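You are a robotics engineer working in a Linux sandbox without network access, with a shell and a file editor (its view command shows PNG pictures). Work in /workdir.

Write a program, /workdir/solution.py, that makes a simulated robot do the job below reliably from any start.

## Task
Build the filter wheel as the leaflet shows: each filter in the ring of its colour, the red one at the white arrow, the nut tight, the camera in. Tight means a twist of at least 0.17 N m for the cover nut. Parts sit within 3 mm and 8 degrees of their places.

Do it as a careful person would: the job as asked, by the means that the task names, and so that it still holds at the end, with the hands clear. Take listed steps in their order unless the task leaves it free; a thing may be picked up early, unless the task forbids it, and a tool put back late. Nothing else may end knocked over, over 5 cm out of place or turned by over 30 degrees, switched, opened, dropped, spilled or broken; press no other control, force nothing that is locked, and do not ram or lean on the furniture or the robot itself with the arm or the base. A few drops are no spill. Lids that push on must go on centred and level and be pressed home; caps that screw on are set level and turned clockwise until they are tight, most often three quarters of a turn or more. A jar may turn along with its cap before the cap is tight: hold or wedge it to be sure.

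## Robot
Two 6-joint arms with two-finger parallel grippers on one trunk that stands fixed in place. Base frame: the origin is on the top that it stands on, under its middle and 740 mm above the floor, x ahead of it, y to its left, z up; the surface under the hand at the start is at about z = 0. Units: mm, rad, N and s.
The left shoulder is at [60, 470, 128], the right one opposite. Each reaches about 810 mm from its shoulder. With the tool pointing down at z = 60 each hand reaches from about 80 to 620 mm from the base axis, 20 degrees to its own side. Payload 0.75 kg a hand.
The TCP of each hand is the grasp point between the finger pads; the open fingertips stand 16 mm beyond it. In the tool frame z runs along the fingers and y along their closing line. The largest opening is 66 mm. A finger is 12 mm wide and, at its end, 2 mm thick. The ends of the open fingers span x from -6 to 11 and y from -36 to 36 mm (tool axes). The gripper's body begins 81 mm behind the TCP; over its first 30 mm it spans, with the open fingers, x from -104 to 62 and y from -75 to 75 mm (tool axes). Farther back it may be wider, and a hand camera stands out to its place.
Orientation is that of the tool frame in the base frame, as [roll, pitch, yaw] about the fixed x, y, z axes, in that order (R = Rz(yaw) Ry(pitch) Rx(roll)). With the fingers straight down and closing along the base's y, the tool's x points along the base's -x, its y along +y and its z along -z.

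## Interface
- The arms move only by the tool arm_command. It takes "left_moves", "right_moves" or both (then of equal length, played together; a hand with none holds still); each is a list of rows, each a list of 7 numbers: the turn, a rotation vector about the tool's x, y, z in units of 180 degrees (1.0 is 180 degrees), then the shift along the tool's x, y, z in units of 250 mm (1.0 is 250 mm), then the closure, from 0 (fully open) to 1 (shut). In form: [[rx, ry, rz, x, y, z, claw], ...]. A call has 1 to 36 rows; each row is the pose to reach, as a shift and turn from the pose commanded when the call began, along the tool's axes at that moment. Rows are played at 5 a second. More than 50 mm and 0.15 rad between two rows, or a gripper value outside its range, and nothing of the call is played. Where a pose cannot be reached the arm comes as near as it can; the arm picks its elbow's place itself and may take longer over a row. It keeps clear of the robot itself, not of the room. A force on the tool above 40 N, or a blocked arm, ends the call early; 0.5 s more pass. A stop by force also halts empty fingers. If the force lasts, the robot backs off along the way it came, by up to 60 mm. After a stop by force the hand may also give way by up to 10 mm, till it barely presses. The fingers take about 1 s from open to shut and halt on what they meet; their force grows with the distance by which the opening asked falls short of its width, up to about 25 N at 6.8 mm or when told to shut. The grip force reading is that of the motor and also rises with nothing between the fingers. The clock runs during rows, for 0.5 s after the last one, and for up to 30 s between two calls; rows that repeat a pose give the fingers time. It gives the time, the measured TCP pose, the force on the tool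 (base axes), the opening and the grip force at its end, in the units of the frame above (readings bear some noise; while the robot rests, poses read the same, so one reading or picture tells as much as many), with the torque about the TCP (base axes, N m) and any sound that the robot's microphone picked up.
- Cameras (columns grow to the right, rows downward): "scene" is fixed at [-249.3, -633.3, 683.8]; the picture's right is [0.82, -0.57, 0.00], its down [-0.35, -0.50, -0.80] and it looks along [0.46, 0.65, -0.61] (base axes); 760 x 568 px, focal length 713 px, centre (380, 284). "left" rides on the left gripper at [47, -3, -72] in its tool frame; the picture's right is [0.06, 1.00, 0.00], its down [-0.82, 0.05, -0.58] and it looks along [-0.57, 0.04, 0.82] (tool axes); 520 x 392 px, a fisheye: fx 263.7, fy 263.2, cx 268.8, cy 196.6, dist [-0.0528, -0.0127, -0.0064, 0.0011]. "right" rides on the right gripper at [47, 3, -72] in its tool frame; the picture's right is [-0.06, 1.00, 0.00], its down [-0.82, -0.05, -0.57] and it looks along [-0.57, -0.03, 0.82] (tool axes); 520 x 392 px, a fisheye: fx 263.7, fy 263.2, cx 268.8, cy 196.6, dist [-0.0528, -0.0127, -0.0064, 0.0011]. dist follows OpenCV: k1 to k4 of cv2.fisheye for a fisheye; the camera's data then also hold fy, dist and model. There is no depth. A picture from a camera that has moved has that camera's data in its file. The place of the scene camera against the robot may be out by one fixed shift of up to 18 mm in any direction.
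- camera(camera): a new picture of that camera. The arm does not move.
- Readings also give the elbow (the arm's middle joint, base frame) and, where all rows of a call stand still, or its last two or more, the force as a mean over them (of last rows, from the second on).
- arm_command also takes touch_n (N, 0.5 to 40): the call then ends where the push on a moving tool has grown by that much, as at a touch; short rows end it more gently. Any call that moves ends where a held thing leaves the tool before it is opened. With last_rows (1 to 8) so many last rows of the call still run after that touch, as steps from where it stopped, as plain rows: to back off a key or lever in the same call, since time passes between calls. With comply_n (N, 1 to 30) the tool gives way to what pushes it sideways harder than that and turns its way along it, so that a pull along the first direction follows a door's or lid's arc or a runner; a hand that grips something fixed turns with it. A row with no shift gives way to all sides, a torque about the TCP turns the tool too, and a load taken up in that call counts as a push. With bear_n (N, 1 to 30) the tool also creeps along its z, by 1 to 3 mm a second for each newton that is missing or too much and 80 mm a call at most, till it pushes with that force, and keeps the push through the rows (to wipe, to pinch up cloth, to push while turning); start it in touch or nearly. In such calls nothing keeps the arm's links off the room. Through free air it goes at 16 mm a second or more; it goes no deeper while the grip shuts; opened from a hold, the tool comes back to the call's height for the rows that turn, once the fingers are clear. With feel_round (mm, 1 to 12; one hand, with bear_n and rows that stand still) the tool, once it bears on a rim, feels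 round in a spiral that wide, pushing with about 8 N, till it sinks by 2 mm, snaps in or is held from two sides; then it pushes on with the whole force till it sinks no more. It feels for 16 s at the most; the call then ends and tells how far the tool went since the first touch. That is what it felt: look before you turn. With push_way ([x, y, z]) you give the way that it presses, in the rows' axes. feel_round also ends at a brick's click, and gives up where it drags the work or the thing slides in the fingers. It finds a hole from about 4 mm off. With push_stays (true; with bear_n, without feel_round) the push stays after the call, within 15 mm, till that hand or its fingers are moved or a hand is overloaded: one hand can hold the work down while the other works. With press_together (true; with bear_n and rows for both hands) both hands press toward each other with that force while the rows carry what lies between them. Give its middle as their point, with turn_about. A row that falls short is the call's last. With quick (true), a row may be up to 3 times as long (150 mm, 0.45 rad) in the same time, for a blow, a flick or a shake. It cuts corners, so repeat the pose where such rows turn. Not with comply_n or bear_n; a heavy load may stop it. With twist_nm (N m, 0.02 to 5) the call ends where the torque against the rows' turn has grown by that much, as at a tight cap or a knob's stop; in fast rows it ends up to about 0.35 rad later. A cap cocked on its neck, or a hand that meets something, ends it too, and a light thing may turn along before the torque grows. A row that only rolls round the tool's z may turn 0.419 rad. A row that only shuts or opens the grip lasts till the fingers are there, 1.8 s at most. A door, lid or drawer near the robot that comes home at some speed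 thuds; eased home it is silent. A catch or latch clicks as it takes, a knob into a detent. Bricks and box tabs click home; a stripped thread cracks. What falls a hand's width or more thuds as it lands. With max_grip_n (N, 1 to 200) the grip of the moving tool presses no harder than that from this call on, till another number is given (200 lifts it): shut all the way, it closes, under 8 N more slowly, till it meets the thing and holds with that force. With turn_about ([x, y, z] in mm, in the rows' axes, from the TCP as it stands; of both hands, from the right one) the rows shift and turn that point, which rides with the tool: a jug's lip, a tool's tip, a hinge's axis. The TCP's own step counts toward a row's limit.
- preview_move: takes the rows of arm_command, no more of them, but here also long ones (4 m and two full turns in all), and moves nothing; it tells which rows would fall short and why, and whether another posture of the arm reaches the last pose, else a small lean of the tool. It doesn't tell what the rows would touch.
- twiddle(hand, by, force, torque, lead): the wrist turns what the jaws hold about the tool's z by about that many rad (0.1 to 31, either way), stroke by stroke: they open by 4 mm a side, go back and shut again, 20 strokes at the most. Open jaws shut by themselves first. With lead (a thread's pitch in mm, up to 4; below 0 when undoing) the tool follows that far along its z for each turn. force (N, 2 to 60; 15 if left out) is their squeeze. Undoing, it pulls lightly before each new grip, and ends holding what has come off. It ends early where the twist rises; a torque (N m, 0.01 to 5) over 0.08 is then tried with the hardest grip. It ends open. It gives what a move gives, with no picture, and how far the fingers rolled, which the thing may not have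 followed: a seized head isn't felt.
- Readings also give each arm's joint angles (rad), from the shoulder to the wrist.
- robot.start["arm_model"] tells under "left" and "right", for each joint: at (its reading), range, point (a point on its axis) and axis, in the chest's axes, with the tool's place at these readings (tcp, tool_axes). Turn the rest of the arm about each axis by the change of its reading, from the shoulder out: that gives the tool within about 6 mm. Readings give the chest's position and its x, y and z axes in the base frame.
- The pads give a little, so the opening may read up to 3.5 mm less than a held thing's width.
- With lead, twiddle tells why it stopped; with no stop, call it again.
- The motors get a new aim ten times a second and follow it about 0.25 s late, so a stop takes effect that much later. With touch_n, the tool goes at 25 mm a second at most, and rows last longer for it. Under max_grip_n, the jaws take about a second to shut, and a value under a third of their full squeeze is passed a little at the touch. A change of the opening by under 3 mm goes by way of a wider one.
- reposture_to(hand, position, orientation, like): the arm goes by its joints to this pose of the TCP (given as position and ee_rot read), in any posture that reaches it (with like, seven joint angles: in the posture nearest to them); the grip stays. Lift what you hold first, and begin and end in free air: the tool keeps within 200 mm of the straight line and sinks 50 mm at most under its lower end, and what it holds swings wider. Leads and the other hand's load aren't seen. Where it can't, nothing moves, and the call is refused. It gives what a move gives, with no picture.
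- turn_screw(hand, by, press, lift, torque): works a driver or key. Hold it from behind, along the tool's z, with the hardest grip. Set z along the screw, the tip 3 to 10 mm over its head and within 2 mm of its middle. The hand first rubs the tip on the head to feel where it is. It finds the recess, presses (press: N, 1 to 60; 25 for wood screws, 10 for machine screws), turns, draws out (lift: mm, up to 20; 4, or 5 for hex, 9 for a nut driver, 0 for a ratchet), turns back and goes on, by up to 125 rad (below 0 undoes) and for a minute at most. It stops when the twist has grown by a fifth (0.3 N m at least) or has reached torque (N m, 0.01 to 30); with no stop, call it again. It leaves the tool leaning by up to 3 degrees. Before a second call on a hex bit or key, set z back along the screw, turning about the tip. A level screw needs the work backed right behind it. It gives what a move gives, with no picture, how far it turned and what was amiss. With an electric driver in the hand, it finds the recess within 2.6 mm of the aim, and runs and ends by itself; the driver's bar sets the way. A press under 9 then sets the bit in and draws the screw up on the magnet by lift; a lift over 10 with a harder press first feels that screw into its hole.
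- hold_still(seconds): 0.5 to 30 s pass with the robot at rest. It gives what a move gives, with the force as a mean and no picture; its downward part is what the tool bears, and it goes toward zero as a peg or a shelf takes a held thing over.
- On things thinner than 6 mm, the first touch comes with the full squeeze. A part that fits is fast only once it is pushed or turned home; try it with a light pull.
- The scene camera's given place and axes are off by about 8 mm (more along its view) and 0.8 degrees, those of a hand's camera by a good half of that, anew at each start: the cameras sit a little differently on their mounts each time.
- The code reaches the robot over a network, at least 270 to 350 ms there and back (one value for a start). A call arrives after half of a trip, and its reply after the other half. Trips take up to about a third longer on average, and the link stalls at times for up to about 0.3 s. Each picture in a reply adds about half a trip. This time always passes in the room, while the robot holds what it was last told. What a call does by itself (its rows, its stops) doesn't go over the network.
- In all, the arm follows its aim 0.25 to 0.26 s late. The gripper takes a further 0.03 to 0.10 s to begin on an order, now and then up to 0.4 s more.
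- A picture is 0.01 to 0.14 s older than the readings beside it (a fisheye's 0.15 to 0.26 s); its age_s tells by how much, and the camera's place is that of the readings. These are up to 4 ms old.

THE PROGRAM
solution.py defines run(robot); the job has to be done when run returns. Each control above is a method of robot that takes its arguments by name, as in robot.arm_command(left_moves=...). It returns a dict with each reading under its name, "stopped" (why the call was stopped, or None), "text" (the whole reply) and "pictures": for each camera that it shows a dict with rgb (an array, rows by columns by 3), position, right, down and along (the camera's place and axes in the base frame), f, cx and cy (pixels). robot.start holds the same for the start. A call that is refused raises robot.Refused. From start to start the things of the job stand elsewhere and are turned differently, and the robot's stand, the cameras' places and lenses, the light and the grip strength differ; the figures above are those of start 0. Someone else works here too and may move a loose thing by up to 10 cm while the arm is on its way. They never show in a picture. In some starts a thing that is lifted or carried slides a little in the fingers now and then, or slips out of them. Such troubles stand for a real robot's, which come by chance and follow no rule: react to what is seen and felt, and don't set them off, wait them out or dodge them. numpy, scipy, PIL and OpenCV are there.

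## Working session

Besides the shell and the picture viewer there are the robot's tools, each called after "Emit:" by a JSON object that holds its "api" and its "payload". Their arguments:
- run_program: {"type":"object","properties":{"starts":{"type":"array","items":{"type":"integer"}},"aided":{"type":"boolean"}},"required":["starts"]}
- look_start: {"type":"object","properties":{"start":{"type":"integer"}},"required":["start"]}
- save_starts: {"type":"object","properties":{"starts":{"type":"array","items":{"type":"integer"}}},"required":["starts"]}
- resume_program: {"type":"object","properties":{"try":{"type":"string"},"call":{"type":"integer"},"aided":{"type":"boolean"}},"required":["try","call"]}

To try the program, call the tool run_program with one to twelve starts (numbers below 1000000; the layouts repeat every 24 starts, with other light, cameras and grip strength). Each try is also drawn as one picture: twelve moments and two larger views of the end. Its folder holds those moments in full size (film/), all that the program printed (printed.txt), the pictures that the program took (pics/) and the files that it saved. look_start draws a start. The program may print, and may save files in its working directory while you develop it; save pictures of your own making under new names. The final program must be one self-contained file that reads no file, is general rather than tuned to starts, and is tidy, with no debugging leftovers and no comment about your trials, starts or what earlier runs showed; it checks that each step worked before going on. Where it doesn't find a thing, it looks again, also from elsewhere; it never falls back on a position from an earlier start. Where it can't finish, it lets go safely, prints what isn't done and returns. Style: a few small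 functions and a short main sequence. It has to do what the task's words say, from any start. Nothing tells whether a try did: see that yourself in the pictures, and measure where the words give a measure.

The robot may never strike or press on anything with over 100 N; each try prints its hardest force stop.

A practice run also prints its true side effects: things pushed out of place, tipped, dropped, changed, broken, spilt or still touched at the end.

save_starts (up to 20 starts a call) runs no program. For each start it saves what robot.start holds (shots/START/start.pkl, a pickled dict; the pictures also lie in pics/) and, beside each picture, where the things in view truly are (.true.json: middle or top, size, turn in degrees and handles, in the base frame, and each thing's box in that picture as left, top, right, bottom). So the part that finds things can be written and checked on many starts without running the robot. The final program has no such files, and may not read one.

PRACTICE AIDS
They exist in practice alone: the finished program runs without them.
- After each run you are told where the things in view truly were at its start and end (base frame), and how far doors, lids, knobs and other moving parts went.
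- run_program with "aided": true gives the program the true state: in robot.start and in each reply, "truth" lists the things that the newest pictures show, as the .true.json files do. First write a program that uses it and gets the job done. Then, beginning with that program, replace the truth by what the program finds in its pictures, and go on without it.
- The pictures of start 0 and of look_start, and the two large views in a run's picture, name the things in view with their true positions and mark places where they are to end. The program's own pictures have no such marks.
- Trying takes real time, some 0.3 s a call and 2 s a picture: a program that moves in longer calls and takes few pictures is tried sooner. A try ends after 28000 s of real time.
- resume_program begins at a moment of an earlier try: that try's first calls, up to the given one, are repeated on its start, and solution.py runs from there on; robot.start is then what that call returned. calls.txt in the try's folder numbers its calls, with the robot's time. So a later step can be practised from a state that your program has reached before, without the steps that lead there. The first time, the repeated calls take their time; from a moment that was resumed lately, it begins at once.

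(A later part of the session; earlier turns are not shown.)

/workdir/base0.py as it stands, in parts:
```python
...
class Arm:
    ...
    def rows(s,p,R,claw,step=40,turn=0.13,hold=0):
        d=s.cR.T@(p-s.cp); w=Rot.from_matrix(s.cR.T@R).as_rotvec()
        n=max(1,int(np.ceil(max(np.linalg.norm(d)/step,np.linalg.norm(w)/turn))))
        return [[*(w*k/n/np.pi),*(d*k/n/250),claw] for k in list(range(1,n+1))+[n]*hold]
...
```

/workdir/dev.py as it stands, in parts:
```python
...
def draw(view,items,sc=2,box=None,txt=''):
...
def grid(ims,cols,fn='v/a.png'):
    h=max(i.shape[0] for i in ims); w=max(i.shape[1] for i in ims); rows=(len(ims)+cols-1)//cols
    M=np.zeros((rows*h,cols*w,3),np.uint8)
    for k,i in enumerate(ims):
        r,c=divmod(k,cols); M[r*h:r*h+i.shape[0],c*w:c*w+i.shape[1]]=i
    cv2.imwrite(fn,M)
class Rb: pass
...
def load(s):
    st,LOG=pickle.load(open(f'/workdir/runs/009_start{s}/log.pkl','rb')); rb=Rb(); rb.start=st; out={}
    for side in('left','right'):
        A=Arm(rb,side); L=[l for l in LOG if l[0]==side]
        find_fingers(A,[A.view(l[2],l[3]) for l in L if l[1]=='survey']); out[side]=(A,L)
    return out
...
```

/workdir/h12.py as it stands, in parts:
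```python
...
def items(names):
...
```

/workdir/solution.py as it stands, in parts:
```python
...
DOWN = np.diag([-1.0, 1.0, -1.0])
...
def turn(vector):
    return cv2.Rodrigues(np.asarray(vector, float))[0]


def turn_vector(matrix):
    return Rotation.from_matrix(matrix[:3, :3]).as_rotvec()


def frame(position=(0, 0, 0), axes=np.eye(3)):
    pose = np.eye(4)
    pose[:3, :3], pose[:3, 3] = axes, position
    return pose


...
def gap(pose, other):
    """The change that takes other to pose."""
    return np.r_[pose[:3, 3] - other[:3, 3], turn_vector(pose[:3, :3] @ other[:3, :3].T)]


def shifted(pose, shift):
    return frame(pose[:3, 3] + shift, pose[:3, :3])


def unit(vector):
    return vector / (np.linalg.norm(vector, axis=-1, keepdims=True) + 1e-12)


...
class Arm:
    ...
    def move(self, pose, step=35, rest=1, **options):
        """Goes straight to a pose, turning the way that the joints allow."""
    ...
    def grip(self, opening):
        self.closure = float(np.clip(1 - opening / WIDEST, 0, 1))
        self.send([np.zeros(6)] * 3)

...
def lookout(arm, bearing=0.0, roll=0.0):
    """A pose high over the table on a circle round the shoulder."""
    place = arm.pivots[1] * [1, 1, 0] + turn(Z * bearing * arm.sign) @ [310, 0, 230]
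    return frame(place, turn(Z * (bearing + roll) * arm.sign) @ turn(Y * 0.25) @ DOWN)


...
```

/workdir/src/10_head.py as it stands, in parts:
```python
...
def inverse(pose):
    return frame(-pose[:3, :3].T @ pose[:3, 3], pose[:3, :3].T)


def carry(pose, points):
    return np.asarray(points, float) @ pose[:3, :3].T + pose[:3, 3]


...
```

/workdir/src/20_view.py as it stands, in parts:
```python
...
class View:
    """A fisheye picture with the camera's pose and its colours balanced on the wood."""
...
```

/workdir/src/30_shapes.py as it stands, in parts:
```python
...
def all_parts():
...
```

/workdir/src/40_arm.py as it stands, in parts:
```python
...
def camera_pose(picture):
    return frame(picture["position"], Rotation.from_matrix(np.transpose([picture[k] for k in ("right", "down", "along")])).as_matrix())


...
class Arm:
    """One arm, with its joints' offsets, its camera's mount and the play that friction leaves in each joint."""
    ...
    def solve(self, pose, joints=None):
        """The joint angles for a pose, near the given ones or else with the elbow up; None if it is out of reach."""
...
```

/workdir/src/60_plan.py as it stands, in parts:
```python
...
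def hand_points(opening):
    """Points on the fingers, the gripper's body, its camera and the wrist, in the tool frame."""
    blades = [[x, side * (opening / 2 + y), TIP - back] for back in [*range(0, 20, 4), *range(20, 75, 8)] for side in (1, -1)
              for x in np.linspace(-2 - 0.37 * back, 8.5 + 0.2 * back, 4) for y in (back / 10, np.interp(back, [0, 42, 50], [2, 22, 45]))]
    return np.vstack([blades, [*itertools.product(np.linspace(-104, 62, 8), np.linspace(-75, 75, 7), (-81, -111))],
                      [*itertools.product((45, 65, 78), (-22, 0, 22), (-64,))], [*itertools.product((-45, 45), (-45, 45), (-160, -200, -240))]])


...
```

Emit:
{"api": "run_program", "payload": {"starts": [7,15,5,12], "aided": true}}

```text
start 7: the program ran to its end; ended at 1235 s after 657 calls; force stops 1, the hardest at 48 N; side effects: none; picture: runs/024_start7/film.png
truly, at the start (base frame, mm): filter disc middle [285.0, 127.0, 20.0], turned -40.0 degrees; red filter middle [140.0, 365.0, 6.0], turned 89.0 degrees; yellow filter middle [91.0, 165.0, 6.0], turned -31.0 degrees; green filter middle [370.0, 249.0, 13.0], turned -20.0 degrees; blue filter middle [256.0, 257.0, 15.0], turned -73.0 degrees; purple filter middle [314.0, 369.0, 6.0], turned 162.0 degrees; wheel cover middle [123.0, -235.0, 21.0], turned 8.0 degrees; planet camera middle [416.0, -423.0, 19.0], turned 43.0 degrees; cover nut middle [205.0, -414.0, 13.0], turned 1.0 degrees; filter wheel leaflet middle [504.0, -33.0, 133.0], turned -95.0 degrees; wheel housing middle [265.0, -40.0, 39.0], turned -90.0 degrees; filter wheel board middle [265.0, -40.0, 5.0], turned -90.0 degrees; yellow plug middle [377.0, -466.0, 7.0], turned -92.0 degrees
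truly, at the end (base frame, mm): filter disc middle [267.0, -38.0, 28.0], turned -91.0 degrees; red filter middle [225.0, -37.0, 25.0], turned -39.0 degrees; yellow filter middle [254.0, -77.0, 25.0], turned -20.0 degrees; green filter middle [301.0, -63.0, 25.0], turned -6.0 degrees; blue filter middle [301.0, -14.0, 25.0], turned 46.0 degrees; purple filter middle [255.0, 2.0, 25.0], turned 116.0 degrees; wheel cover middle [277.0, -38.0, 41.0], turned -90.0 degrees; planet camera middle [225.0, -38.0, 74.0], turned -42.0 degrees; cover nut middle [267.0, -38.0, 63.0], turned -147.0 degrees; yellow plug middle [381.0, -467.0, 7.0], turned -84.0 degrees; yellow plug middle [377.0, -530.0, 7.0], turned -90.0 degrees; yellow lead middle [265.0, -502.0, 3.0]; red plug middle [376.0, -591.0, 7.0], turned -90.0 degrees; red lead middle [263.0, -623.0, 3.0]; red plug middle [376.0, -655.0, 7.0], turned -90.0 degrees; green plug middle [378.0, -716.0, 7.0], turned -90.0 degrees
Trying again: the camera part is not properly in the fingers
The filter wheel is built.

start 15: the program ran to its end; ended at 1419 s after 807 calls; force stops 1, the hardest at 47 N; side effects: none; picture: runs/024_start15/film.png
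truly, at the start (base frame, mm): filter disc middle [285.0, 128.0, 20.0], turned -40.0 degrees; red filter middle [269.0, 400.0, 6.0], turned -73.0 degrees; yellow filter middle [193.0, 195.0, 15.0], turned -90.0 degrees; green filter middle [308.0, 271.0, 15.0], turned -21.0 degrees; blue filter middle [253.0, 238.0, 15.0], turned -90.0 degrees; purple filter middle [440.0, 223.0, 6.0], turned -171.0 degrees; wheel cover middle [269.0, -218.0, 25.0], turned -90.0 degrees; planet camera middle [418.0, -281.0, 19.0], turned 93.0 degrees; cover nut middle [225.0, -348.0, 17.0], turned 164.0 degrees; filter wheel leaflet middle [488.0, -36.0, 133.0], turned -90.0 degrees; wheel housing middle [265.0, -40.0, 39.0], turned -90.0 degrees; filter wheel board middle [265.0, -40.0, 5.0], turned -90.0 degrees; yellow plug middle [378.0, -466.0, 7.0], turned -90.0 degrees; yellow lead middle [263.0, -498.0, 3.0]
truly, at the end (base frame, mm): filter disc middle [267.0, -40.0, 28.0], turned -91.0 degrees; red filter middle [224.0, -40.0, 25.0], turned 146.0 degrees; yellow filter middle [253.0, -80.0, 25.0], turned -103.0 degrees; green filter middle [300.0, -65.0, 25.0], turned -54.0 degrees; blue filter middle [301.0, -16.0, 25.0], turned 149.0 degrees; purple filter middle [254.0, 0.0, 25.0], turned 127.0 degrees; wheel cover middle [276.0, -40.0, 41.0], turned -90.0 degrees; planet camera middle [225.0, -39.0, 74.0], turned 156.0 degrees; cover nut middle [267.0, -40.0, 63.0], turned 172.0 degrees; yellow plug middle [413.0, -473.0, 7.0], turned -90.0 degrees; yellow plug middle [378.0, -530.0, 7.0], turned -89.0 degrees; yellow lead middle [282.0, -491.0, 3.0]; red plug middle [376.0, -591.0, 7.0], turned -90.0 degrees; red plug middle [376.0, -655.0, 7.0], turned -90.0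 degrees; red lead middle [263.0, -623.0, 3.0]; green plug middle [378.0, -716.0, 7.0], turned -90.0 degrees
Trying again: the camera part is not properly in the fingers
Trying again: the right hand was stopped in row 5 (right hand): the arm was blocked (forearm on something outside); the commanded pose is now the measured one
The filter wheel is built.

start 5: the program ran to its end; ended at 1054 s after 562 calls; force stops 0; side effects: none; picture: runs/024_start5/film.png
truly, at the start (base frame, mm): filter disc middle [285.0, 227.0, 20.0], turned -40.0 degrees; red filter middle [184.0, 425.0, 13.0], turned -147.0 degrees; yellow filter middle [154.0, 251.0, 11.0], turned -90.0 degrees; green filter middle [331.0, 359.0, 15.0], turned -93.0 degrees; blue filter middle [253.0, 338.0, 15.0], turned -90.0 degrees; purple filter middle [329.0, 431.0, 11.0], turned 85.0 degrees; wheel cover middle [234.0, -123.0, 25.0], turned 85.0 degrees; planet camera middle [275.0, -357.0, 21.0], turned 13.0 degrees; cover nut middle [115.0, -316.0, 8.0], turned 138.0 degrees; wheel housing middle [264.0, 60.0, 39.0], turned -90.0 degrees; filter wheel board middle [265.0, 60.0, 5.0], turned -90.0 degrees; filter wheel leaflet middle [509.0, 115.0, 133.0], turned -91.0 degrees; yellow plug middle [377.0, -366.0, 7.0], turned -90.0 degrees; yellow lead middle [263.0, -398.0, 3.0]
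truly, at the end (base frame, mm): filter disc middle [266.0, 61.0, 28.0], turned -90.0 degrees; red filter middle [224.0, 60.0, 25.0], turned 109.0 degrees; yellow filter middle [253.0, 20.0, 25.0], turned -45.0 degrees; green filter middle [300.0, 36.0, 25.0], turned -165.0 degrees; blue filter middle [299.0, 85.0, 25.0], turned 167.0 degrees; purple filter middle [253.0, 101.0, 25.0], turned -72.0 degrees; wheel cover middle [274.0, 60.0, 41.0], turned -90.0 degrees; planet camera middle [222.0, 60.0, 74.0], turned -77.0 degrees; cover nut middle [265.0, 61.0, 63.0], turned 101.0 degrees; red plug middle [376.0, -491.0, 7.0], turned -90.0 degrees; yellow plug middle [377.0, -430.0, 7.0], turned -90.0 degrees; red plug middle [376.0, -555.0, 7.0], turned -90.0 degrees; yellow plug middle [377.0, -366.0, 7.0], turned -90.0 degrees; red lead middle [263.0, -523.0, 3.0]; yellow lead middle [263.0, -398.0, 3.0]; green plug middle [378.0, -616.0, 7.0], turned -90.0 degrees
The filter wheel is built.

start 12: the program ran to its end; ended at 1746 s after 953 calls; force stops 0; side effects: none; picture: runs/024_start12/film.png
truly, at the start (base frame, mm): filter disc middle [285.0, 178.0, 20.0], turned -40.0 degrees; red filter middle [190.0, 377.0, 12.0], turned -54.0 degrees; yellow filter middle [193.0, 245.0, 15.0], turned -90.0 degrees; green filter middle [487.0, 281.0, 6.0], turned -52.0 degrees; blue filter middle [253.0, 288.0, 15.0], turned -90.0 degrees; purple filter middle [307.0, 349.0, 15.0], turned 83.0 degrees; wheel cover middle [192.0, -164.0, 25.0], turned -178.0 degrees; planet camera middle [293.0, -331.0, 39.0], turned -115.0 degrees; cover nut middle [219.0, -364.0, 12.0], turned 3.0 degrees; filter wheel leaflet middle [494.0,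 12.0, 133.0], turned -89.0 degrees; wheel housing middle [264.0, 10.0, 39.0], turned -90.0 degrees; filter wheel board middle [265.0, 10.0, 5.0], turned -90.0 degrees; yellow plug middle [378.0, -416.0, 7.0], turned -90.0 degrees
truly, at the end (base frame, mm): filter disc middle [268.0, 12.0, 28.0], turned -94.0 degrees; red filter middle [225.0, 14.0, 25.0], turned -4.0 degrees; yellow filter middle [252.0, -27.0, 25.0], turned -89.0 degrees; green filter middle [299.0, -15.0, 25.0], turned 36.0 degrees; blue filter middle [302.0, 34.0, 25.0], turned -69.0 degrees; purple filter middle [256.0, 53.0, 25.0], turned 68.0 degrees; wheel cover middle [276.0, 12.0, 41.0], turned -94.0 degrees; planet camera middle [225.0, 16.0, 74.0], turned -36.0 degrees; cover nut middle [267.0, 12.0, 64.0], turned -151.0 degrees; yellow plug middle [378.0, -480.0, 7.0], turned -90.0 degrees; yellow plug middle [378.0, -416.0, 7.0], turned -90.0 degrees; red plug middle [376.0, -541.0, 7.0], turned -90.0 degrees; yellow lead middle [263.0, -448.0, 3.0]; red plug middle [376.0, -605.0, 7.0], turned -90.0 degrees; red lead middle [263.0, -573.0, 3.0]; green plug middle [378.0, -666.0, 7.0], turned -90.0 degrees
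Trying again: the left hand was stopped in row 9 (left hand): the held thing left the tool; the commanded pose is now the measured one
Trying again: the nut part is not properly in the fingers
Trying again: the nut part is not properly in the fingers
Trying again: the nut part is not properly in the fingers
Trying again: the nut part is not properly in the fingers
Trying again: the nut part is not properly in the fingers
The filter wheel is built.
```

```bash
cd /workdir; for s in 7 15; do echo "--- $s"; a=$(grep -n "===== camera 1" runs/024_start$s/log.txt | cut -d: -f1); tail -n +$a runs/024_start$s/log.txt | grep -v "refit\|housing" | cut -c1-210; done
```

```text
--- 7
 580 1087 ===== camera 1
 584 1096 find camera [ 430.7 -425.6   13.6] 0.62 err [ 3.3  1.6 -0.6] tilt 89.6/90 2 | err [ 3.3  1.4 -1.5] tilt 89.7/90 | err [ 4.9  1.3 -3.6] tilt 89.0/90
 584 1096 cost 263.7 lean 25.8 None
 584 1096 cost 134.9 lean 64.2 [ 213.9 -329.8    7.4]
 584 1096 cost 3.9 lean 90.0 [ 191.  -304.6   25.9]
 586 1104 hover 0.56 0.60 err [ 3.8  1.7 -1.5] tilt 89.8/90
 596 1120 at grip [ 0.2 -0.5  0.6 -0.3 -0.4 -0. ]
 598 1121 in hand camera 0.24 [-0.4 -0.3  2.   0.  -0.2  1.3] open 35.5
 598 1121 TROUBLE the camera part is not properly in the fingers
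 606 1138 in hand camera 0.32 [ 0.6 -0.2 -1.   0.   2.3  1.2] open 35.5
 607 1140    > arm_command head pan, tilt: [-0.012, 1.11] stops so far: 1, the hardest at 48 N stopped in row 4 (right hand): the force on the tool passed its limit at 48 N (the readings are from after the stop
 613 1155 ===== camera 2
 617 1164   review nut [-0.1  0.6  0.7] tilt 4.8 yaw 0.0 ([267.0, -38.0, 63.0], -147.0, 0, [56.0, 71.0])
 617 1164   review cover [ 0.  -0.2  0.5] tilt 0.3 yaw 0.2 ([277.0, -38.0, 41.0], -90.0, 0, [25.0, 56.0])
 621 1173 find camera [ 215.2 -351.9   63.3] 0.76 err [ 1.1 -0.9 -0.6] tilt 0.4/0 0
 621 1173 cost 0.6 lean 0.0 None
 623 1178 hover 0.73 0.73 err [ 1.2 -0.9 -1.1] tilt 0.4/0
 626 1185 at grip [-0.3  0.2  0.2 -0.   0.3  0. ]
 628 1187 in hand camera 0.61 [ 1.  -0.2 -1.  -0.7  2.6  0.2] open 35.8
 630 1189 in hand camera 0.60 [-0.1 -0.1  0.   0.1 -0.  -0. ] open 35.8
 634 1196 in hand camera 0.62 [ 0.4 -0.  -0.2  0.   0.3 -0. ] open 35.8
 641 1206 over seat [-0.9 -1.  15.  -0.4  0.3 -0.1] ([223.0, -39.0, 90.0], -42.0, 3, [59.0, 121.0]) ([277.0, -38.0, 41.0], -90.0, 0, [25.0, 56.0])
 642 1207     down 12.0 [-0.7 -0.5 12.8 -0.1  0.1 -0.1] [1.2, 1.7, 0.7]
 643 1208     down 9.0 [-0.5 -0.1 10.1  0.   0.1 -0. ] [0.1, 1.0, 0.9]
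 644 1210     down 6.0 [ 0.   0.1  8.5  0.1  0.  -0.1] [1.1, -0.1, 2.1]
 645 1211     down 3.0 [ 0.1 -0.8  4.1 -0.2 -0.  -0.1] [0.5, -0.5, 1.8]
 646 1212     down -0.0 [ 0.4 -0.4  0.8 -0.  -0.1 -0.1] [-0.1, -1.0, 2.1]
 647 1213     down -3.0 [ 0.1 -0.4 -0.5 -0.  -0.1  0.2] [0.2, -1.0, 6.1]
 654 1227   review camera [-1.3 -0.6 -0.6] tilt 0.8 yaw 0.0 ([225.0, -38.0, 74.0], -42.0, 0, [44.0, 104.0])
 654 1227   review nut [-1.3 -0.7  0.9] tilt 0.2 yaw 0.0 ([267.0, -38.0, 63.0], -147.0, 0, [56.0, 71.0])
 654 1227   review cover [ 0.4  0.3 -0.2] tilt 0.2 yaw 0.1 ([277.0, -38.0, 41.0], -90.0, 0, [25.0, 56.0])
 657 1235 cpu 105.8
--- 15
 721 1265 ===== camera 1
 725 1273 find camera [ 422.4 -281.6   14.7] 0.48 err [ 3.8  2.7 -1.2] tilt 92.8/90 2 | err [ 4.   2.7 -1.5] tilt 93.0/90 | err [15.8  4.  -3.4] tilt 89.6/90
 725 1273 cost 364.3 lean 25.8 None
 725 1273 cost 210.7 lean 55.0 [ 199.1 -349.1    8.3]
 725 1273 cost 24.3 lean 108.9 [ 176.8 -323.4   26.8]
 727 1281 hover 0.33 0.51 err [1.9 2.8 0.9] tilt 93.0/90
 739 1299 at grip [-1.3 -0.5  1.7  0.5  0.2  0.1]
 741 1301 in hand camera 0.13 [-0.7  0.  -1.1 -0.1 -1.2 -1.3] open 36.0
 741 1301 TROUBLE the camera part is not properly in the fingers
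 748 1316    > arm_command the right forearm leant on something, up to 8 N stops so far: 1, the hardest at 47 N stopped in row 6 (right hand): the force on the tool passed its limit at 47 N (the readings are fr
 750 1320    > arm_command the right forearm leant on something, up to 47 N stops so far: 2, the hardest at 47 N stopped in row 5 (right hand): the arm was blocked (forearm on something outside); the commanded 
 750 1320 ===== camera 2
 752 1324    > arm_command the right forearm leant on something, up to 55 N hardest press of base, trunk or arm so far: 54 N stops so far: 3, the hardest at 47 N stopped in row 5 (right hand): the arm was block
 752 1324 TROUBLE the right hand was stopped in row 5 (right hand): the arm was blocked (forearm on something outside); the commanded pose is now the measured one
 755 1327    > arm_command the right forearm leant on something, up to 46 N hardest press of base, trunk or arm so far: 54 N stops so far: 4, the hardest at 47 N stopped in row 3 (right hand): the arm was block
 755 1327 ===== camera 3
 755 1327 no clear way
 755 1327 detour 170
 762 1344 find camera [ 206.8 -352.   102. ] 0.26 err [ 2.1  0.7 54.6] tilt 2.3/0 0 | err [ 4.4 -3.  -0. ] tilt 1.8/0
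 766 1352 find camera [ 207.8 -357.3   43. ] 0.74 err [ 4.6 -2.6  0.5] tilt 2.3/0 0
 766 1352 cost 0.9 lean 0.0 None
 768 1358 hover 0.72 0.75 err [ 4.  -1.6  0.1] tilt 0.3/0
 777 1373 at grip [ 2.8  1.2  4.   0.8 -0.9 -0.6]
 779 1375 in hand camera 0.51 [ 2.9  0.4  0.1  0.5  3.2 -0.2] open 35.7
 781 1377 in hand camera 0.56 [-0.1  0.1  0.1 -0.1 -0.   0.1] open 35.7
 785 1383 in hand camera 0.58 [ 0.2  0.1  0.3 -0.1  0.3  0. ] open 35.7
 792 1394 over seat [-1.9 -2.1 12.8  0.4  0.4  0.5] ([223.0, -41.0, 87.0], 157.0, 4, [55.0, 118.0]) ([276.0, -40.0, 41.0], -90.0, 0, [25.0, 56.0])
 793 1395     down 9.8 [-0.4 -2.5  9.2  0.4  0.  -0.1] [0.8, 1.0, 1.0]
 794 1396     down 6.8 [-0.1 -2.   8.3  0.6 -0.  -0.1] [-0.4, -0.5, 3.9]
 795 1397     down 3.8 [-0.3 -2.1  3.9  0.5  0.  -0.1] [-0.6, -1.6, 1.0]
 796 1399     down 0.8 [ 0.9  0.3 -0.2  1.1 -0.1  0.1] [0.7, 2.2, 5.3]
 797 1400     down -2.2 [ 1.   0.6 -0.2  1.2 -0.2  0.1] [0.7, 2.1, 7.3]
 804 1411   review camera [-0.9  0.1 -0.9] tilt 1.1 yaw 0.0 ([225.0, -39.0, 74.0], 156.0, 0, [44.0, 104.0])
 804 1411   review nut [-0.  -0.9  0.2] tilt 1.9 yaw 0.0 ([267.0, -40.0, 63.0], 172.0, 0, [56.0, 71.0])
 804 1411   review cover [0.5 0.3 0.1] tilt 0.6 yaw 0.1 ([276.0, -40.0, 41.0], -90.0, 0, [25.0, 56.0])
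 807 1419 cpu 120.0
```

```bash
cd /workdir && for s in 7 15 5 12; do echo "--- $s"; grep "=====\|TROUBLE\|UNSEATED\|no clear\|detour\|   > " runs/024_start$s/log.txt | cut -c1-170; done
```

```text
--- 7
  73  158 ===== disc 1
 123  268 ===== purple 1
 156  326 ===== blue 1
 196  398 ===== green 1
 266  514 ===== yellow 1
 310  585 ===== red 1
 346  649 ===== cover 1
 401  747 ===== nut 1
 435  813 ===== nut 2
 571 1070    > arm_command head pan, tilt: [-0.012, 1.11] stopped in row 5 (right hand): the torque grew by the amount asked; the commanded pose is now the measured one
 580 1087 ===== camera 1
 598 1121 TROUBLE the camera part is not properly in the fingers
 607 1140    > arm_command head pan, tilt: [-0.012, 1.11] stops so far: 1, the hardest at 48 N stopped in row 4 (right hand): the force on the tool passed its limit at 48
 613 1155 ===== camera 2
--- 15
  73  158 ===== disc 1
 163  322    > arm_command the left tool went since the first touch: [0.2, -0.7, -21.3] stopped in row 3 (left hand): it sank and bears again, or is held from two sides; 
 170  333 ===== purple 1
 212  409 ===== blue 1
 241  464 ===== green 1
 307  561 ===== yellow 1
 358  640   UNSEATED green True
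 358  640 ===== green 2
 393  703   UNSEATED green True
 393  703 ===== green 3
 451  793 ===== red 1
 508  888 ===== cover 1
 561  978 ===== nut 1
 712 1248    > arm_command stopped in row 7 (right hand): the torque grew by the amount asked; the commanded pose is now the measured one
 721 1265 ===== camera 1
 741 1301 TROUBLE the camera part is not properly in the fingers
 748 1316    > arm_command the right forearm leant on something, up to 8 N stops so far: 1, the hardest at 47 N stopped in row 6 (right hand): the force on the tool passe
 750 1320    > arm_command the right forearm leant on something, up to 47 N stops so far: 2, the hardest at 47 N stopped in row 5 (right hand): the arm was blocked (forea
 750 1320 ===== camera 2
 752 1324    > arm_command the right forearm leant on something, up to 55 N hardest press of base, trunk or arm so far: 54 N stops so far: 3, the hardest at 47 N stopped 
 752 1324 TROUBLE the right hand was stopped in row 5 (right hand): the arm was blocked (forearm on something outside); the commanded pose is now the measured one
 755 1327    > arm_command the right forearm leant on something, up to 46 N hardest press of base, trunk or arm so far: 54 N stops so far: 4, the hardest at 47 N stopped 
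 755 1327 ===== camera 3
 755 1327 no clear way
 755 1327 detour 170
--- 5
  73  156 ===== disc 1
 122  263 ===== purple 1
 159  326 ===== blue 1
 198  392 ===== green 1
 230  447 ===== yellow 1
 267  510 ===== red 1
 304  574 ===== cover 1
 364  681 ===== nut 1
 507  949    > arm_command stopped in row 6 (right hand): the torque grew by the amount asked; the commanded pose is now the measured one
 516  966 ===== camera 1
--- 12
  73  156 ===== disc 1
  89  220    > arm_command stopped in row 9 (left hand): the held thing left the tool; the commanded pose is now the measured one
  89  220 TROUBLE the left hand was stopped in row 9 (left hand): the held thing left the tool; the commanded pose is now the measured one
  95  232 ===== disc 2
 154  337 ===== purple 1
 188  395 ===== blue 1
 223  452 ===== green 1
 245  488 no clear way
 245  488 detour 170
 311  585   UNSEATED green True
 311  585 ===== green 2
 360  668   UNSEATED disc True
 360  668 ===== disc 3
 396  732 ===== yellow 1
 437  796 ===== red 1
 472  855 ===== cover 1
 530  954 ===== nut 1
 556 1008 TROUBLE the nut part is not properly in the fingers
 562 1021 ===== nut 2
 593 1074 TROUBLE the nut part is not properly in the fingers
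 600 1088 ===== nut 3
 626 1144 TROUBLE the nut part is not properly in the fingers
 632 1157 ===== nut 4
 662 1207 TROUBLE the nut part is not properly in the fingers
 668 1220 ===== nut 5
 702 1287 ===== nut 6
 702 1287 no clear way
 702 1287 detour 170
 722 1324 TROUBLE the nut part is not properly in the fingers
 723 1325    > arm_command stopped in row 1 (right hand): the held thing left the tool; the commanded pose is now the measured one
 728 1336 ===== nut 7
 897 1649    > arm_command stopped in row 2 (right hand): the torque grew by the amount asked; the commanded pose is now the measured one
 907 1669 ===== camera 1
```

```bash
cd /workdir && export OMP_NUM_THREADS=1; cat > sh.py <<'E'
from dev import *
# usage: sh.py rundir [tags] [names] [box] [from] [to]
P=all_parts(); ims=[]
a=sys.argv+['']*6
for d in a[1].split(','):
  for c,tag,n,pic,pose,clear,fit in pickle.load(open(f'runs/{d}/shots.pkl','rb')):
    if (a[2] and tag not in a[2].split(',')) or (a[3] and n not in a[3].split(',')) or c<int(a[5] or 0) or c>int(a[6] or 99999): continue
    v=View(pic,pose); v.clear=clear; box=int(a[4] or 70)
    ims.append(draw(v,[(P[n].shape,fit[0])] if fit else [],sc=min(3,140/box) if box else 1,box=box if fit and box else None,txt='%d %s %s %.2f'%(c,tag,n,fit[1] if fit else 0)))
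print(len(ims)); grid(ims[:20],5 if int(a[4] or 70) else 3)
E
python3 sh.py 024_start7,024_start15,024_start5 hand camera 130; cp v/a.png v/b.png; python3 sh.py 024_start12 hand,hover nut 70 530 725; awk '$1>=530 && $1<=730' runs/024_start12/log.txt | grep -v "refit\|housing\|review" | cut -c1-190
```

```text
12
14
 530  954 ===== nut 1
 534  963 find nut [ 373.3 -475.6   21.9] 0.48 err [ 159.8 -112.1    1.7] tilt 84.4/90 0 | err [122.5 -46.4   7.4] tilt 95.5/90
 538  973 find nut [ 336.8 -412.2   16.9] 0.30 err [126.9 -52.9  10.4] tilt 91.2/90 0 | err [ 2.4 -0.8  8.5] tilt 88.7/90
 542  983 find nut [ 216.3 -366.8   17.8] 0.56 err [ 1.  -0.9  2.9] tilt 89.8/90 2 | err [ 1.  -4.7  4. ] tilt 96.9/90 | err [-24.2 -75.9   5.3] tilt 78.3/90 | err [-0.  -1.   7.1] tilt 92.7
 542  983 cost 463.6 lean 0.0 None
 542  983 cost 14.3 lean 50.4 [ 199.7 -199.9    6.6]
 544  994 hover 0.60 0.84 err [ 1.1 -0.2  3.1] tilt 90.1/90
 554 1006 at grip [  1.9 -10.8  13.5   0.4  -0.   -0. ]
 556 1008 in hand nut 0.80 [-1.4 -0.1  0.3 -0.1 -0.6  0.9] open 0.0
 556 1008 TROUBLE the nut part is not properly in the fingers
 562 1021 ===== nut 2
 571 1037 find nut [ 214.6 -365.8    9. ] 0.79 err [-0.4 -0.6  2.4] tilt 90.5/90 2 | err [ 0.1 -0.9  5.5] tilt 94.0/90 | err [-20.5 -69.7   5.3] tilt 102.5/90 | err [-0.1 -1.6  4.5] tilt 92.
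 571 1037 cost 466.7 lean 0.0 None
 571 1037 cost 19.2 lean 50.4 [ 199.7 -199.9    6.6]
 576 1054 hover 0.54 0.84 err [-0.4  0.8  1.7] tilt 90.2/90
 591 1072 at grip [  1.3 -13.3  17.9  -0.1  -0.2  -0.1]
 593 1074 in hand nut 0.75 [-0.9 -0.1 -0.7 -0.  -0.   0.2] open 0.0
 593 1074 TROUBLE the nut part is not properly in the fingers
 600 1088 ===== nut 3
 609 1112 find nut [ 214.3 -365.1    9. ] 0.58 err [-0.7 -0.6 -1.3] tilt 91.3/90 2 | err [-0.7 -3.6  2.5] tilt 92.9/90 | err [-1.5 -4.5  4.7] tilt 91.3/90 | err [113.1 -42.7  10. ] tilt 77.1
 609 1112 cost 476.6 lean 0.0 None
 609 1112 cost 18.9 lean 45.8 [ 199.7 -199.9    6.6]
 614 1130 hover 0.59 0.83 err [-1.1 -0.4  1.9] tilt 91.5/90
 624 1142 at grip [  4.  -13.7  13.6  -0.3  -0.5  -0. ]
 626 1144 in hand nut 0.75 [-1.2  0.3  0.8  0.4 -1.2  2.5] open 0.0
 626 1144 TROUBLE the nut part is not properly in the fingers
 632 1157 ===== nut 4
 641 1174 find nut [ 215.2 -366.5    8.7] 0.53 err [ 1.  -1.3  5.2] tilt 89.8/90 2 | err [ 1.3 -5.5  6.6] tilt 94.0/90 | err [109.6 -46.    8.7] tilt 88.8/90 | err [ 1.3 -1.   8.9] tilt 85.6
 641 1174 cost 443.6 lean 0.0 None
 641 1174 cost 9.9 lean 41.3 [ 199.7 -199.9    6.6]
 645 1187 hover 0.56 0.78 err [ 0.8 -1.4  3.9] tilt 89.1/90
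 660 1205 at grip [  2.8 -17.1  16.3  -0.    0.1   0.1]
 662 1207 in hand nut 0.73 [-1.2 -0.   0.5  0.  -2.9  0.1] open 0.0
 662 1207 TROUBLE the nut part is not properly in the fingers
 668 1220 ===== nut 5
 676 1239 find nut [ 214.3 -366.7    9.1] 0.62 err [ 0.5 -4.8  1.2] tilt 88.4/90 2 | err [-1.8 -2.3 -1.5] tilt 93.6/90 | err [-2.1 -4.4  5.5] tilt 91.0/90 | err [ 44.3 -53.8   4.6] tilt 99.6
 676 1239 cost 445.2 lean 0.0 None
 676 1239 cost 25.5 lean 50.4 [ 199.7 -199.9    6.6]
 680 1251 hover 0.49 0.43 err [ 0.3 -4.9  1.2] tilt 87.6/90
 687 1262 at grip [-0.3 -0.3  0.   0.4  0.4  0.4]
 689 1264 in hand nut 0.50 [-1.1  0.  -0.8  0.1 -2.7 -1. ] open 23.8
 694 1274 in hand nut 0.61 [-0.  -0.  -0.4 -0.1  0.7  0.5] open 23.8
 696 1278     down 4.3 [-1.1  0.5  4.1 -0.3 -0.   0.1] [-0.1, 0.5, 1.0]
 697 1279     down 1.3 [-0.6 -0.1  0.9 -0.3 -0.2  0.1] [-0.5, -1.8, -0.1]
 698 1280     down -1.7 [-0.4 -0.5  0.4 -0.3 -0.3  0.2] [-1.3, -1.4, 3.5]
 699 1281     down -4.7 [ 0.2 -0.5 -0.  -0.4 -0.5  0.1] [-2.7, -1.2, 9.9]
 702 1287 ===== nut 6
 702 1287 no clear way
 702 1287 detour 170
 709 1300 find nut [ 199.8 -200.4   16.1] 0.71 err [-0.7 -1.5 -2.4] tilt 6.7/180 2 | err [-0.1 -1.5 -3.1] tilt 2.4/180 | err [ 0.1 -0.9 -3.9] tilt 7.1/180
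 709 1300 cost 1.0 lean 0.0 None
 711 1309 hover 0.63 0.67 err [-0.6 -1.1 -2.9] tilt 6.1/180
 718 1320 at grip [-0.  -0.3 -0.6 -0.1  0.   0.2]
 720 1321 in hand nut 0.49 [-0.6  0.1  0.1  0.2  0.1 -0. ] open 23.8
 722 1324 in hand nut 0.09 [ 0.9 -0.1  0.9 -0.1 -2.9 -0. ] open 16.3
 722 1324 TROUBLE the nut part is not properly in the fingers
 723 1325    > arm_command stopped in row 1 (right hand): the held thing left the tool; the commanded pose is now the measured one
 728 1336 ===== nut 7
```

View /workdir/v/b.png

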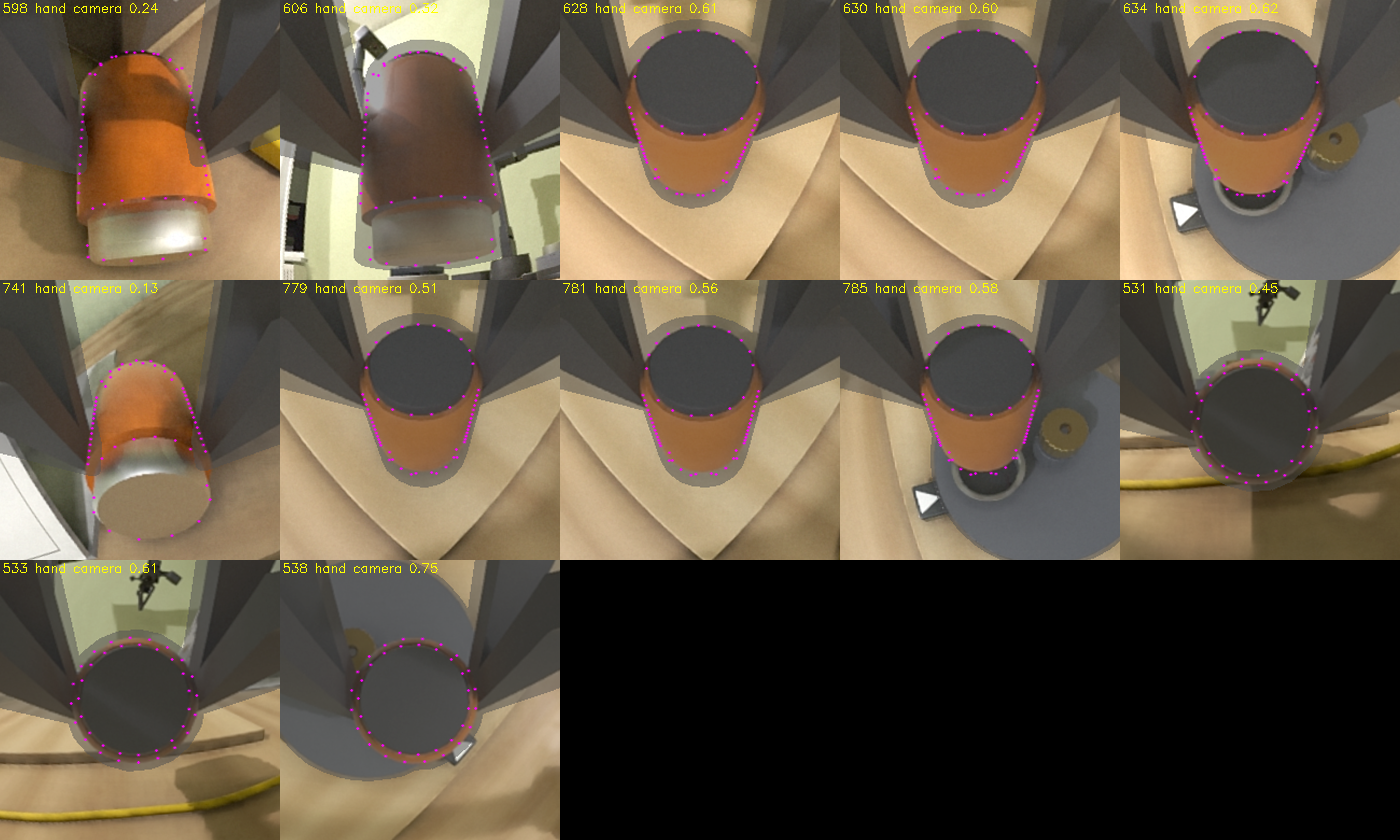

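View /workdir/v/a.png

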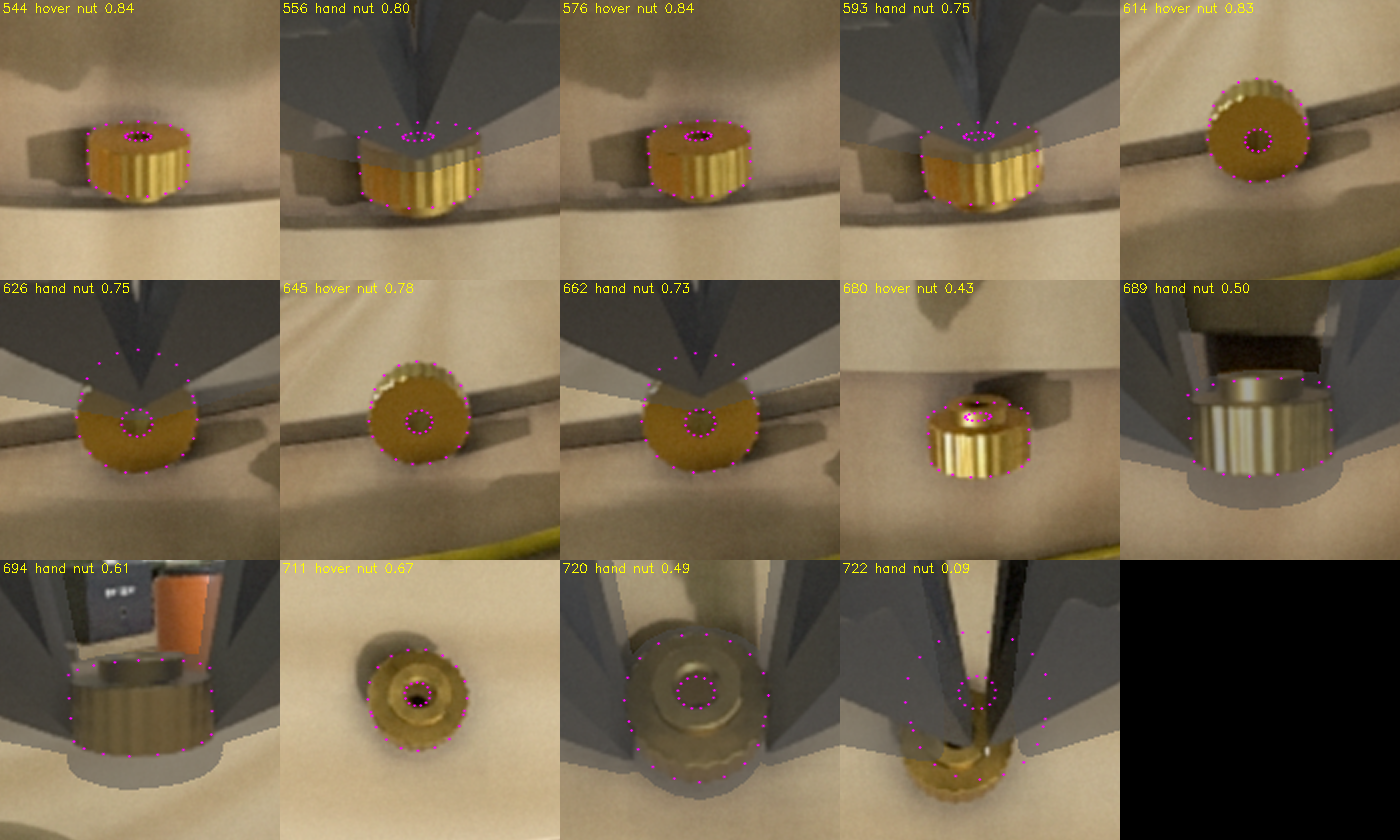

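```bash
cd /workdir && sed -n '545,557p;616,626p' runs/024_start12/calls.txt | cut -c1-330; ls runs/024_start12/film; awk '$1>=401 && $1<=436' runs/024_start7/log.txt | grep -v "refit\|housing\|review" | cut -c1-190
```

```text
545 996.0 s arm_command
546 997.7 s arm_command
547 999.0 s arm_command
548 1000.3 s arm_command
549 1001.3 s arm_command
550 1002.3 s arm_command
551 1003.4 s arm_command
552 1004.4 s arm_command
553 1005.4 s arm_command
554 1006.5 s arm_command
555 1008.3 s arm_command
556 1008.6 s camera
557 1009.9 s arm_command
616 1133.8 s arm_command
617 1135.1 s arm_command
618 1136.1 s arm_command
619 1137.1 s arm_command
620 1138.2 s arm_command
621 1139.2 s arm_command
622 1140.3 s arm_command
623 1141.3 s arm_command
624 1142.3 s arm_command
625 1144.2 s arm_command
626 1144.5 s camera
00_0s.png
01_51s.png
02_90s.png
03_189s.png
04_276s.png
05_425s.png
06_591s.png
07_855s.png
08_1000s.png
09_1233s.png
10_1442s.png
11_1746s.png
 401  747 ===== nut 1
 405  756 find nut [ 218.1 -415.2   15.8] 0.70 err [ 0.8 -0.3  3.6] tilt 89.7/90 2 | err [ 0.8 -0.2  5.7] tilt 90.1/90 | err [-0.4 -0.9  6. ] tilt 89.1/90
 405  756 cost 444.1 lean 0.0 None
 405  756 cost 25.9 lean 45.8 [ 303.7 -269.5    7.4]
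 409  770 hover 0.72 0.82 err [ 0.5 -0.4  3.1] tilt 89.3/90
 419  785 at grip [ 0.9 -0.2  2.1 -0.5  0.1  0.2]
 421  787 in hand nut 0.86 [-0.1 -0.3  1.2 -0.3 -0.8 -1.9] open 23.9
 427  800 in hand nut 0.71 [-0.1 -0.   0.4 -0.  -0.3 -0.2] open 23.9
 429  804     down 6.3 [ 0.5  0.5  7.2 -0.3 -0.1 -0. ] [1.0, -0.6, 0.7]
 430  805     down 3.3 [-0.6  0.3  3.5 -0.1 -0.   0.1] [0.0, 0.2, 2.1]
 431  806     down 0.3 [-0.2  0.5  2.  -0.1 -0.2  0.2] [-1.6, -1.3, 5.3]
 432  807     down -2.7 [ 0.9  2.4  1.6  0.7 -0.4  0. ] [-2.9, -2.7, 14.2]
 435  813 ===== nut 2
```

View /workdir/runs/024_start12/film/08_1000s.png

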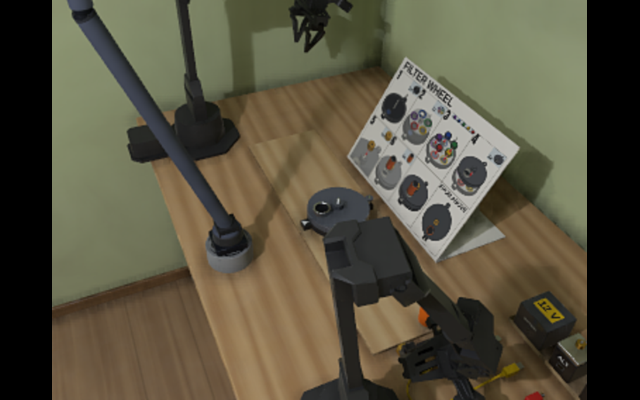

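```bash
cd /workdir && export OMP_NUM_THREADS=1; cat > c9.py <<'E'
from dev import *
d=sys.argv[1]; rb=Rb(); rb.start=pickle.load(open(f'runs/{d}/start.pkl','rb')); A=Arm(rb,'right')
print(A.pivots, A.limits)
for c,tag,n,pic,pose,clear,fit in pickle.load(open(f'runs/{d}/shots.pkl','rb')):
    if n==sys.argv[2] and tag in('hand','hover') and int(sys.argv[3])<c<int(sys.argv[4]):
        T=camera_pose(pic)@inverse(A.told_mount); j=A.solve(T); H=carry(T,hand_points(37)); k=H[:,2].argsort()
        print(c,tag,T[:3,3],'z',T[:3,2],'x',T[:3,0],'j',j,'wrist',carry(T,-200*Z))
E
python3 c9.py 024_start12 nut 530 700;  python3 c9.py 024_start7 nut 400 430; python3 c9.py 021_start7 nut 0 130
```

```text
[[  59.9 -469.9   80.1]
 [  59.9 -469.9  128.1]
 [ 184.  -290.3  342.4]
 [ 294.1 -130.8  391.7]
 [ 349.2  -51.   416.3]
 [ 347.7  -52.9  311.6]] [[-3.05  3.05]
 [-1.82  1.22]
 [ 0.03  3.11]
 [-3.05  3.05]
 [-1.83  2.2 ]
 [-3.05  3.05]]
544 hover [ 232.32 -405.09   52.1 ] z [-0.1   0.64 -0.76] x [-0.01  0.77  0.64] j [-0.32 -0.16  2.6   0.68  1.17  0.78] wrist [ 253.21 -532.99  204.44]
556 hand [ 228.07 -389.27   34.95] z [-0.07  0.65 -0.76] x [0.02 0.76 0.65] j [-0.26 -0.13  2.67  0.77  1.06  0.75] wrist [ 242.76 -519.06  186.4 ]
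576 hover [ 229.67 -405.31   52.05] z [-0.07  0.66 -0.75] x [0.03 0.75 0.66] j [-0.35 -0.18  2.63  0.7   1.16  0.77] wrist [ 243.61 -536.62  202.26]
593 hand [ 226.85 -391.04   37.49] z [-0.03  0.64 -0.77] x [0.02 0.77 0.64] j [-0.28 -0.18  2.7   0.78  1.05  0.75] wrist [ 232.8  -519.37  190.78]
614 hover [ 234.53 -406.88   51.28] z [-0.15  0.71 -0.68] x [-0.08 -0.7  -0.71] j [-0.37 -0.05  2.57  0.7   1.25 -2.38] wrist [ 265.   -549.69  187.95]
626 hand [ 229.77 -391.31   36.52] z [-0.1   0.71 -0.69] x [-0.05 -0.7  -0.71] j [-0.32 -0.06  2.65  0.79  1.13 -2.45] wrist [ 249.59 -533.75  175.51]
645 hover [ 233.62 -409.62   52.02] z [-0.11  0.75 -0.65] x [-0.05 -0.65 -0.75] j [-0.43 -0.04  2.58  0.73  1.26 -2.48] wrist [ 256.43 -560.48  181.33]
662 hand [ 229.18 -395.38   39.57] z [-0.09  0.74 -0.67] x [-0.05 -0.67 -0.74] j [-0.37 -0.04  2.64  0.79  1.17 -2.5 ] wrist [ 247.48 -543.42  172.79]
680 hover [ 204.79 -330.46   49.08] z [ 0.12 -0.6  -0.79] x [-0.01 -0.8   0.6 ] j [ 1.13  0.06  2.31 -0.38  1.34 -0.27] wrist [ 181.11 -211.27  207.93]
689 hand [ 209.65 -356.27   16.94] z [ 0.12 -0.57 -0.81] x [ 0.   -0.82  0.57] j [ 1.07  0.08  2.43 -0.43  1.16 -0.26] wrist [ 185.5  -242.37  179.55]
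694 hand [ 194.54 -198.23   52.08] z [ 0.49 -0.53 -0.69] x [-0.5   0.48 -0.72] j [ 1.47  0.34  1.96 -0.57  1.46  2.51] wrist [ 96.59 -92.54 190.77]
[[  59.9 -470.    79.9]
 [  59.9 -470.   127.9]
 [ 135.9 -377.   409.2]
 [ 259.1 -226.2  454.7]
 [ 320.7 -150.8  477.4]
 [ 319.2 -152.4  372.7]] [[-3.05  3.05]
 [-1.82  1.22]
 [ 0.03  3.11]
 [-3.05  3.05]
 [-1.83  2.2 ]
 [-3.05  3.05]]
409 hover [ 224.68 -448.65   63.9 ] z [-0.21  0.73 -0.65] x [-0.18 -0.68 -0.71] j [-0.54 -0.01  2.48  0.55  1.41 -2.33] wrist [ 267.34 -594.57  193.84]
421 hand [ 215.89 -421.27   35.83] z [-0.23  0.72 -0.66] x [-0.23 -0.69 -0.68] j [-0.44  0.04  2.57  0.62  1.26 -2.29] wrist [ 261.45 -565.31  166.88]
427 hand [ 299.06 -281.75   62.15] z [-0.03  0.77 -0.64] x [0.05 0.64 0.76] j [0.14 0.01 2.47 1.16 0.99 0.91] wrist [ 305.77 -434.88  190.63]
[[  59.9 -470.    79.9]
 [  59.9 -470.   127.9]
 [ 135.9 -377.   409.2]
 [ 259.1 -226.2  454.7]
 [ 320.7 -150.8  477.4]
 [ 319.2 -152.4  372.7]] [[-3.05  3.05]
 [-1.82  1.22]
 [ 0.03  3.11]
 [-3.05  3.05]
 [-1.83  2.2 ]
 [-3.05  3.05]]
81 hover [ 225.46 -448.08   64.76] z [-0.19  0.72 -0.67] x [-0.2  -0.69 -0.69] j [-0.54 -0.04  2.49  0.56  1.39 -2.29] wrist [ 264.22 -592.1   198.01]
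93 hand [ 215.77 -423.73   36.11] z [-0.2   0.72 -0.66] x [-0.2  -0.69 -0.69] j [-0.46  0.02  2.59  0.63  1.25 -2.34] wrist [ 255.57 -568.07  168.7 ]
99 hand [ 297.72 -339.52   65.17] z [ 0.16  0.75 -0.65] x [0.23 0.61 0.76] j [-0.09 -0.11  2.6   1.17  0.97  0.92] wrist [ 266.21 -488.62  194.69]
```

```bash
cd /workdir && cat > probe.py <<'E'

def run(robot):
    A=Arm(robot,'right')
    def pv(poses):
        o=inverse(A.pose); rows=[]
        for p in poses:
            r=o@p; rows.append([*(turn_vector(r)/np.pi),*(r[:3,3]/250),0.45])
        return robot.preview_move(right_moves=rows)
    def P(p,z,x):
        z=unit(np.array(z,float)); y=unit(np.cross(z,x)); return frame(p,np.c_[np.cross(y,z),y,z])
    A.move(lookout(A))
    T=P([228.07,-389.27,34.95],[-0.07,0.65,-0.76],[0.02,0.76,0.65])
    A.move(shifted(T@frame(-40*Z),60*Z))
    r=pv([T@frame(d*Z) for d in (-20,-10,0,5,10,15,20)]); print({k:v for k,v in r.items() if k!='pictures'})
    A.grip(37)
    for d in (-20,-10,0,5,10):
        A.move(T@frame(d*Z),step=8); print(d,gap(A.pose,T@frame(d*Z))[:3].round(1),A.force,[l for l in A.reply['text'].split('\n') if not l.startswith(('left_','right_','chest','clock'))])
    A.move(T@frame(-60*Z)); A.move(lookout(A))
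    for roll in (0,1.57,-1.57,2.9):
        A.move(frame([260,-470,120],turn(Z*roll)@DOWN))
        r=pv([frame([60+d,-470,30],turn(Z*roll)@DOWN) for d in range(220,100,-10)]); print(roll,r['text'][:700])
E
cat src/[1-6]*.py probe.py | grep -v '#D$' > solution.py
```

```text
(no output)
```

Emit:
{"api": "run_program", "payload": {"starts": [1], "aided": true}}

```text
start 1: the program crashed; ended at 0 s after 0 calls; force stops 0; side effects: none; picture: runs/025_start1/film.png
truly, at the start (base frame, mm): filter disc middle [309.0, 227.0, 20.0], turned -109.0 degrees; red filter middle [217.0, 505.0, 6.0], turned 161.0 degrees; yellow filter middle [89.0, 208.0, 6.0], turned -97.0 degrees; green filter middle [313.0, 391.0, 15.0], turned -120.0 degrees; blue filter middle [253.0, 338.0, 15.0], turned -90.0 degrees; purple filter middle [258.0, 425.0, 13.0], turned -172.0 degrees; wheel cover middle [225.0, -123.0, 25.0], turned -77.0 degrees; planet camera middle [359.0, -259.0, 39.0], turned 106.0 degrees; cover nut middle [189.0, -295.0, 17.0], turned -43.0 degrees; filter wheel leaflet middle [506.0, 68.0, 133.0], turned -89.0 degrees; wheel housing middle [264.0, 60.0, 39.0], turned -90.0 degrees; filter wheel board middle [265.0, 60.0, 5.0], turned -90.0 degrees; yellow plug middle [378.0, -366.0, 7.0], turned -90.0 degrees; yellow lead middle [263.0, -398.0, 3.0]; yellow plug middle [378.0, -430.0, 7.0], turned -90.0 degrees
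truly, at the end (base frame, mm): filter disc middle [309.0, 227.0, 20.0], turned -109.0 degrees; red filter middle [217.0, 505.0, 6.0], turned 161.0 degrees; yellow filter middle [89.0, 208.0, 6.0], turned -97.0 degrees; green filter middle [313.0, 391.0, 15.0], turned -120.0 degrees; blue filter middle [253.0, 338.0, 15.0], turned -90.0 degrees; purple filter middle [258.0, 425.0, 13.0], turned -172.0 degrees; wheel cover middle [225.0, -123.0, 25.0], turned -77.0 degrees; planet camera middle [359.0, -259.0, 39.0], turned 106.0 degrees; cover nut middle [189.0, -295.0, 17.0], turned -43.0 degrees; filter wheel leaflet middle [506.0, 68.0, 133.0], turned -89.0 degrees; wheel housing middle [264.0, 60.0, 39.0], turned -90.0 degrees; filter wheel board middle [265.0, 60.0, 5.0], turned -90.0 degrees; yellow plug middle [378.0, -366.0, 7.0], turned -90.0 degrees; yellow lead middle [263.0, -398.0, 3.0]; yellow plug middle [378.0, -430.0, 7.0], turned -90.0 degrees
Traceback (most recent call last):
  File "solution.py", line 799
    for stop in way:
    ^^^
IndentationError: expected an indented block after 'else' statement on line 798
```

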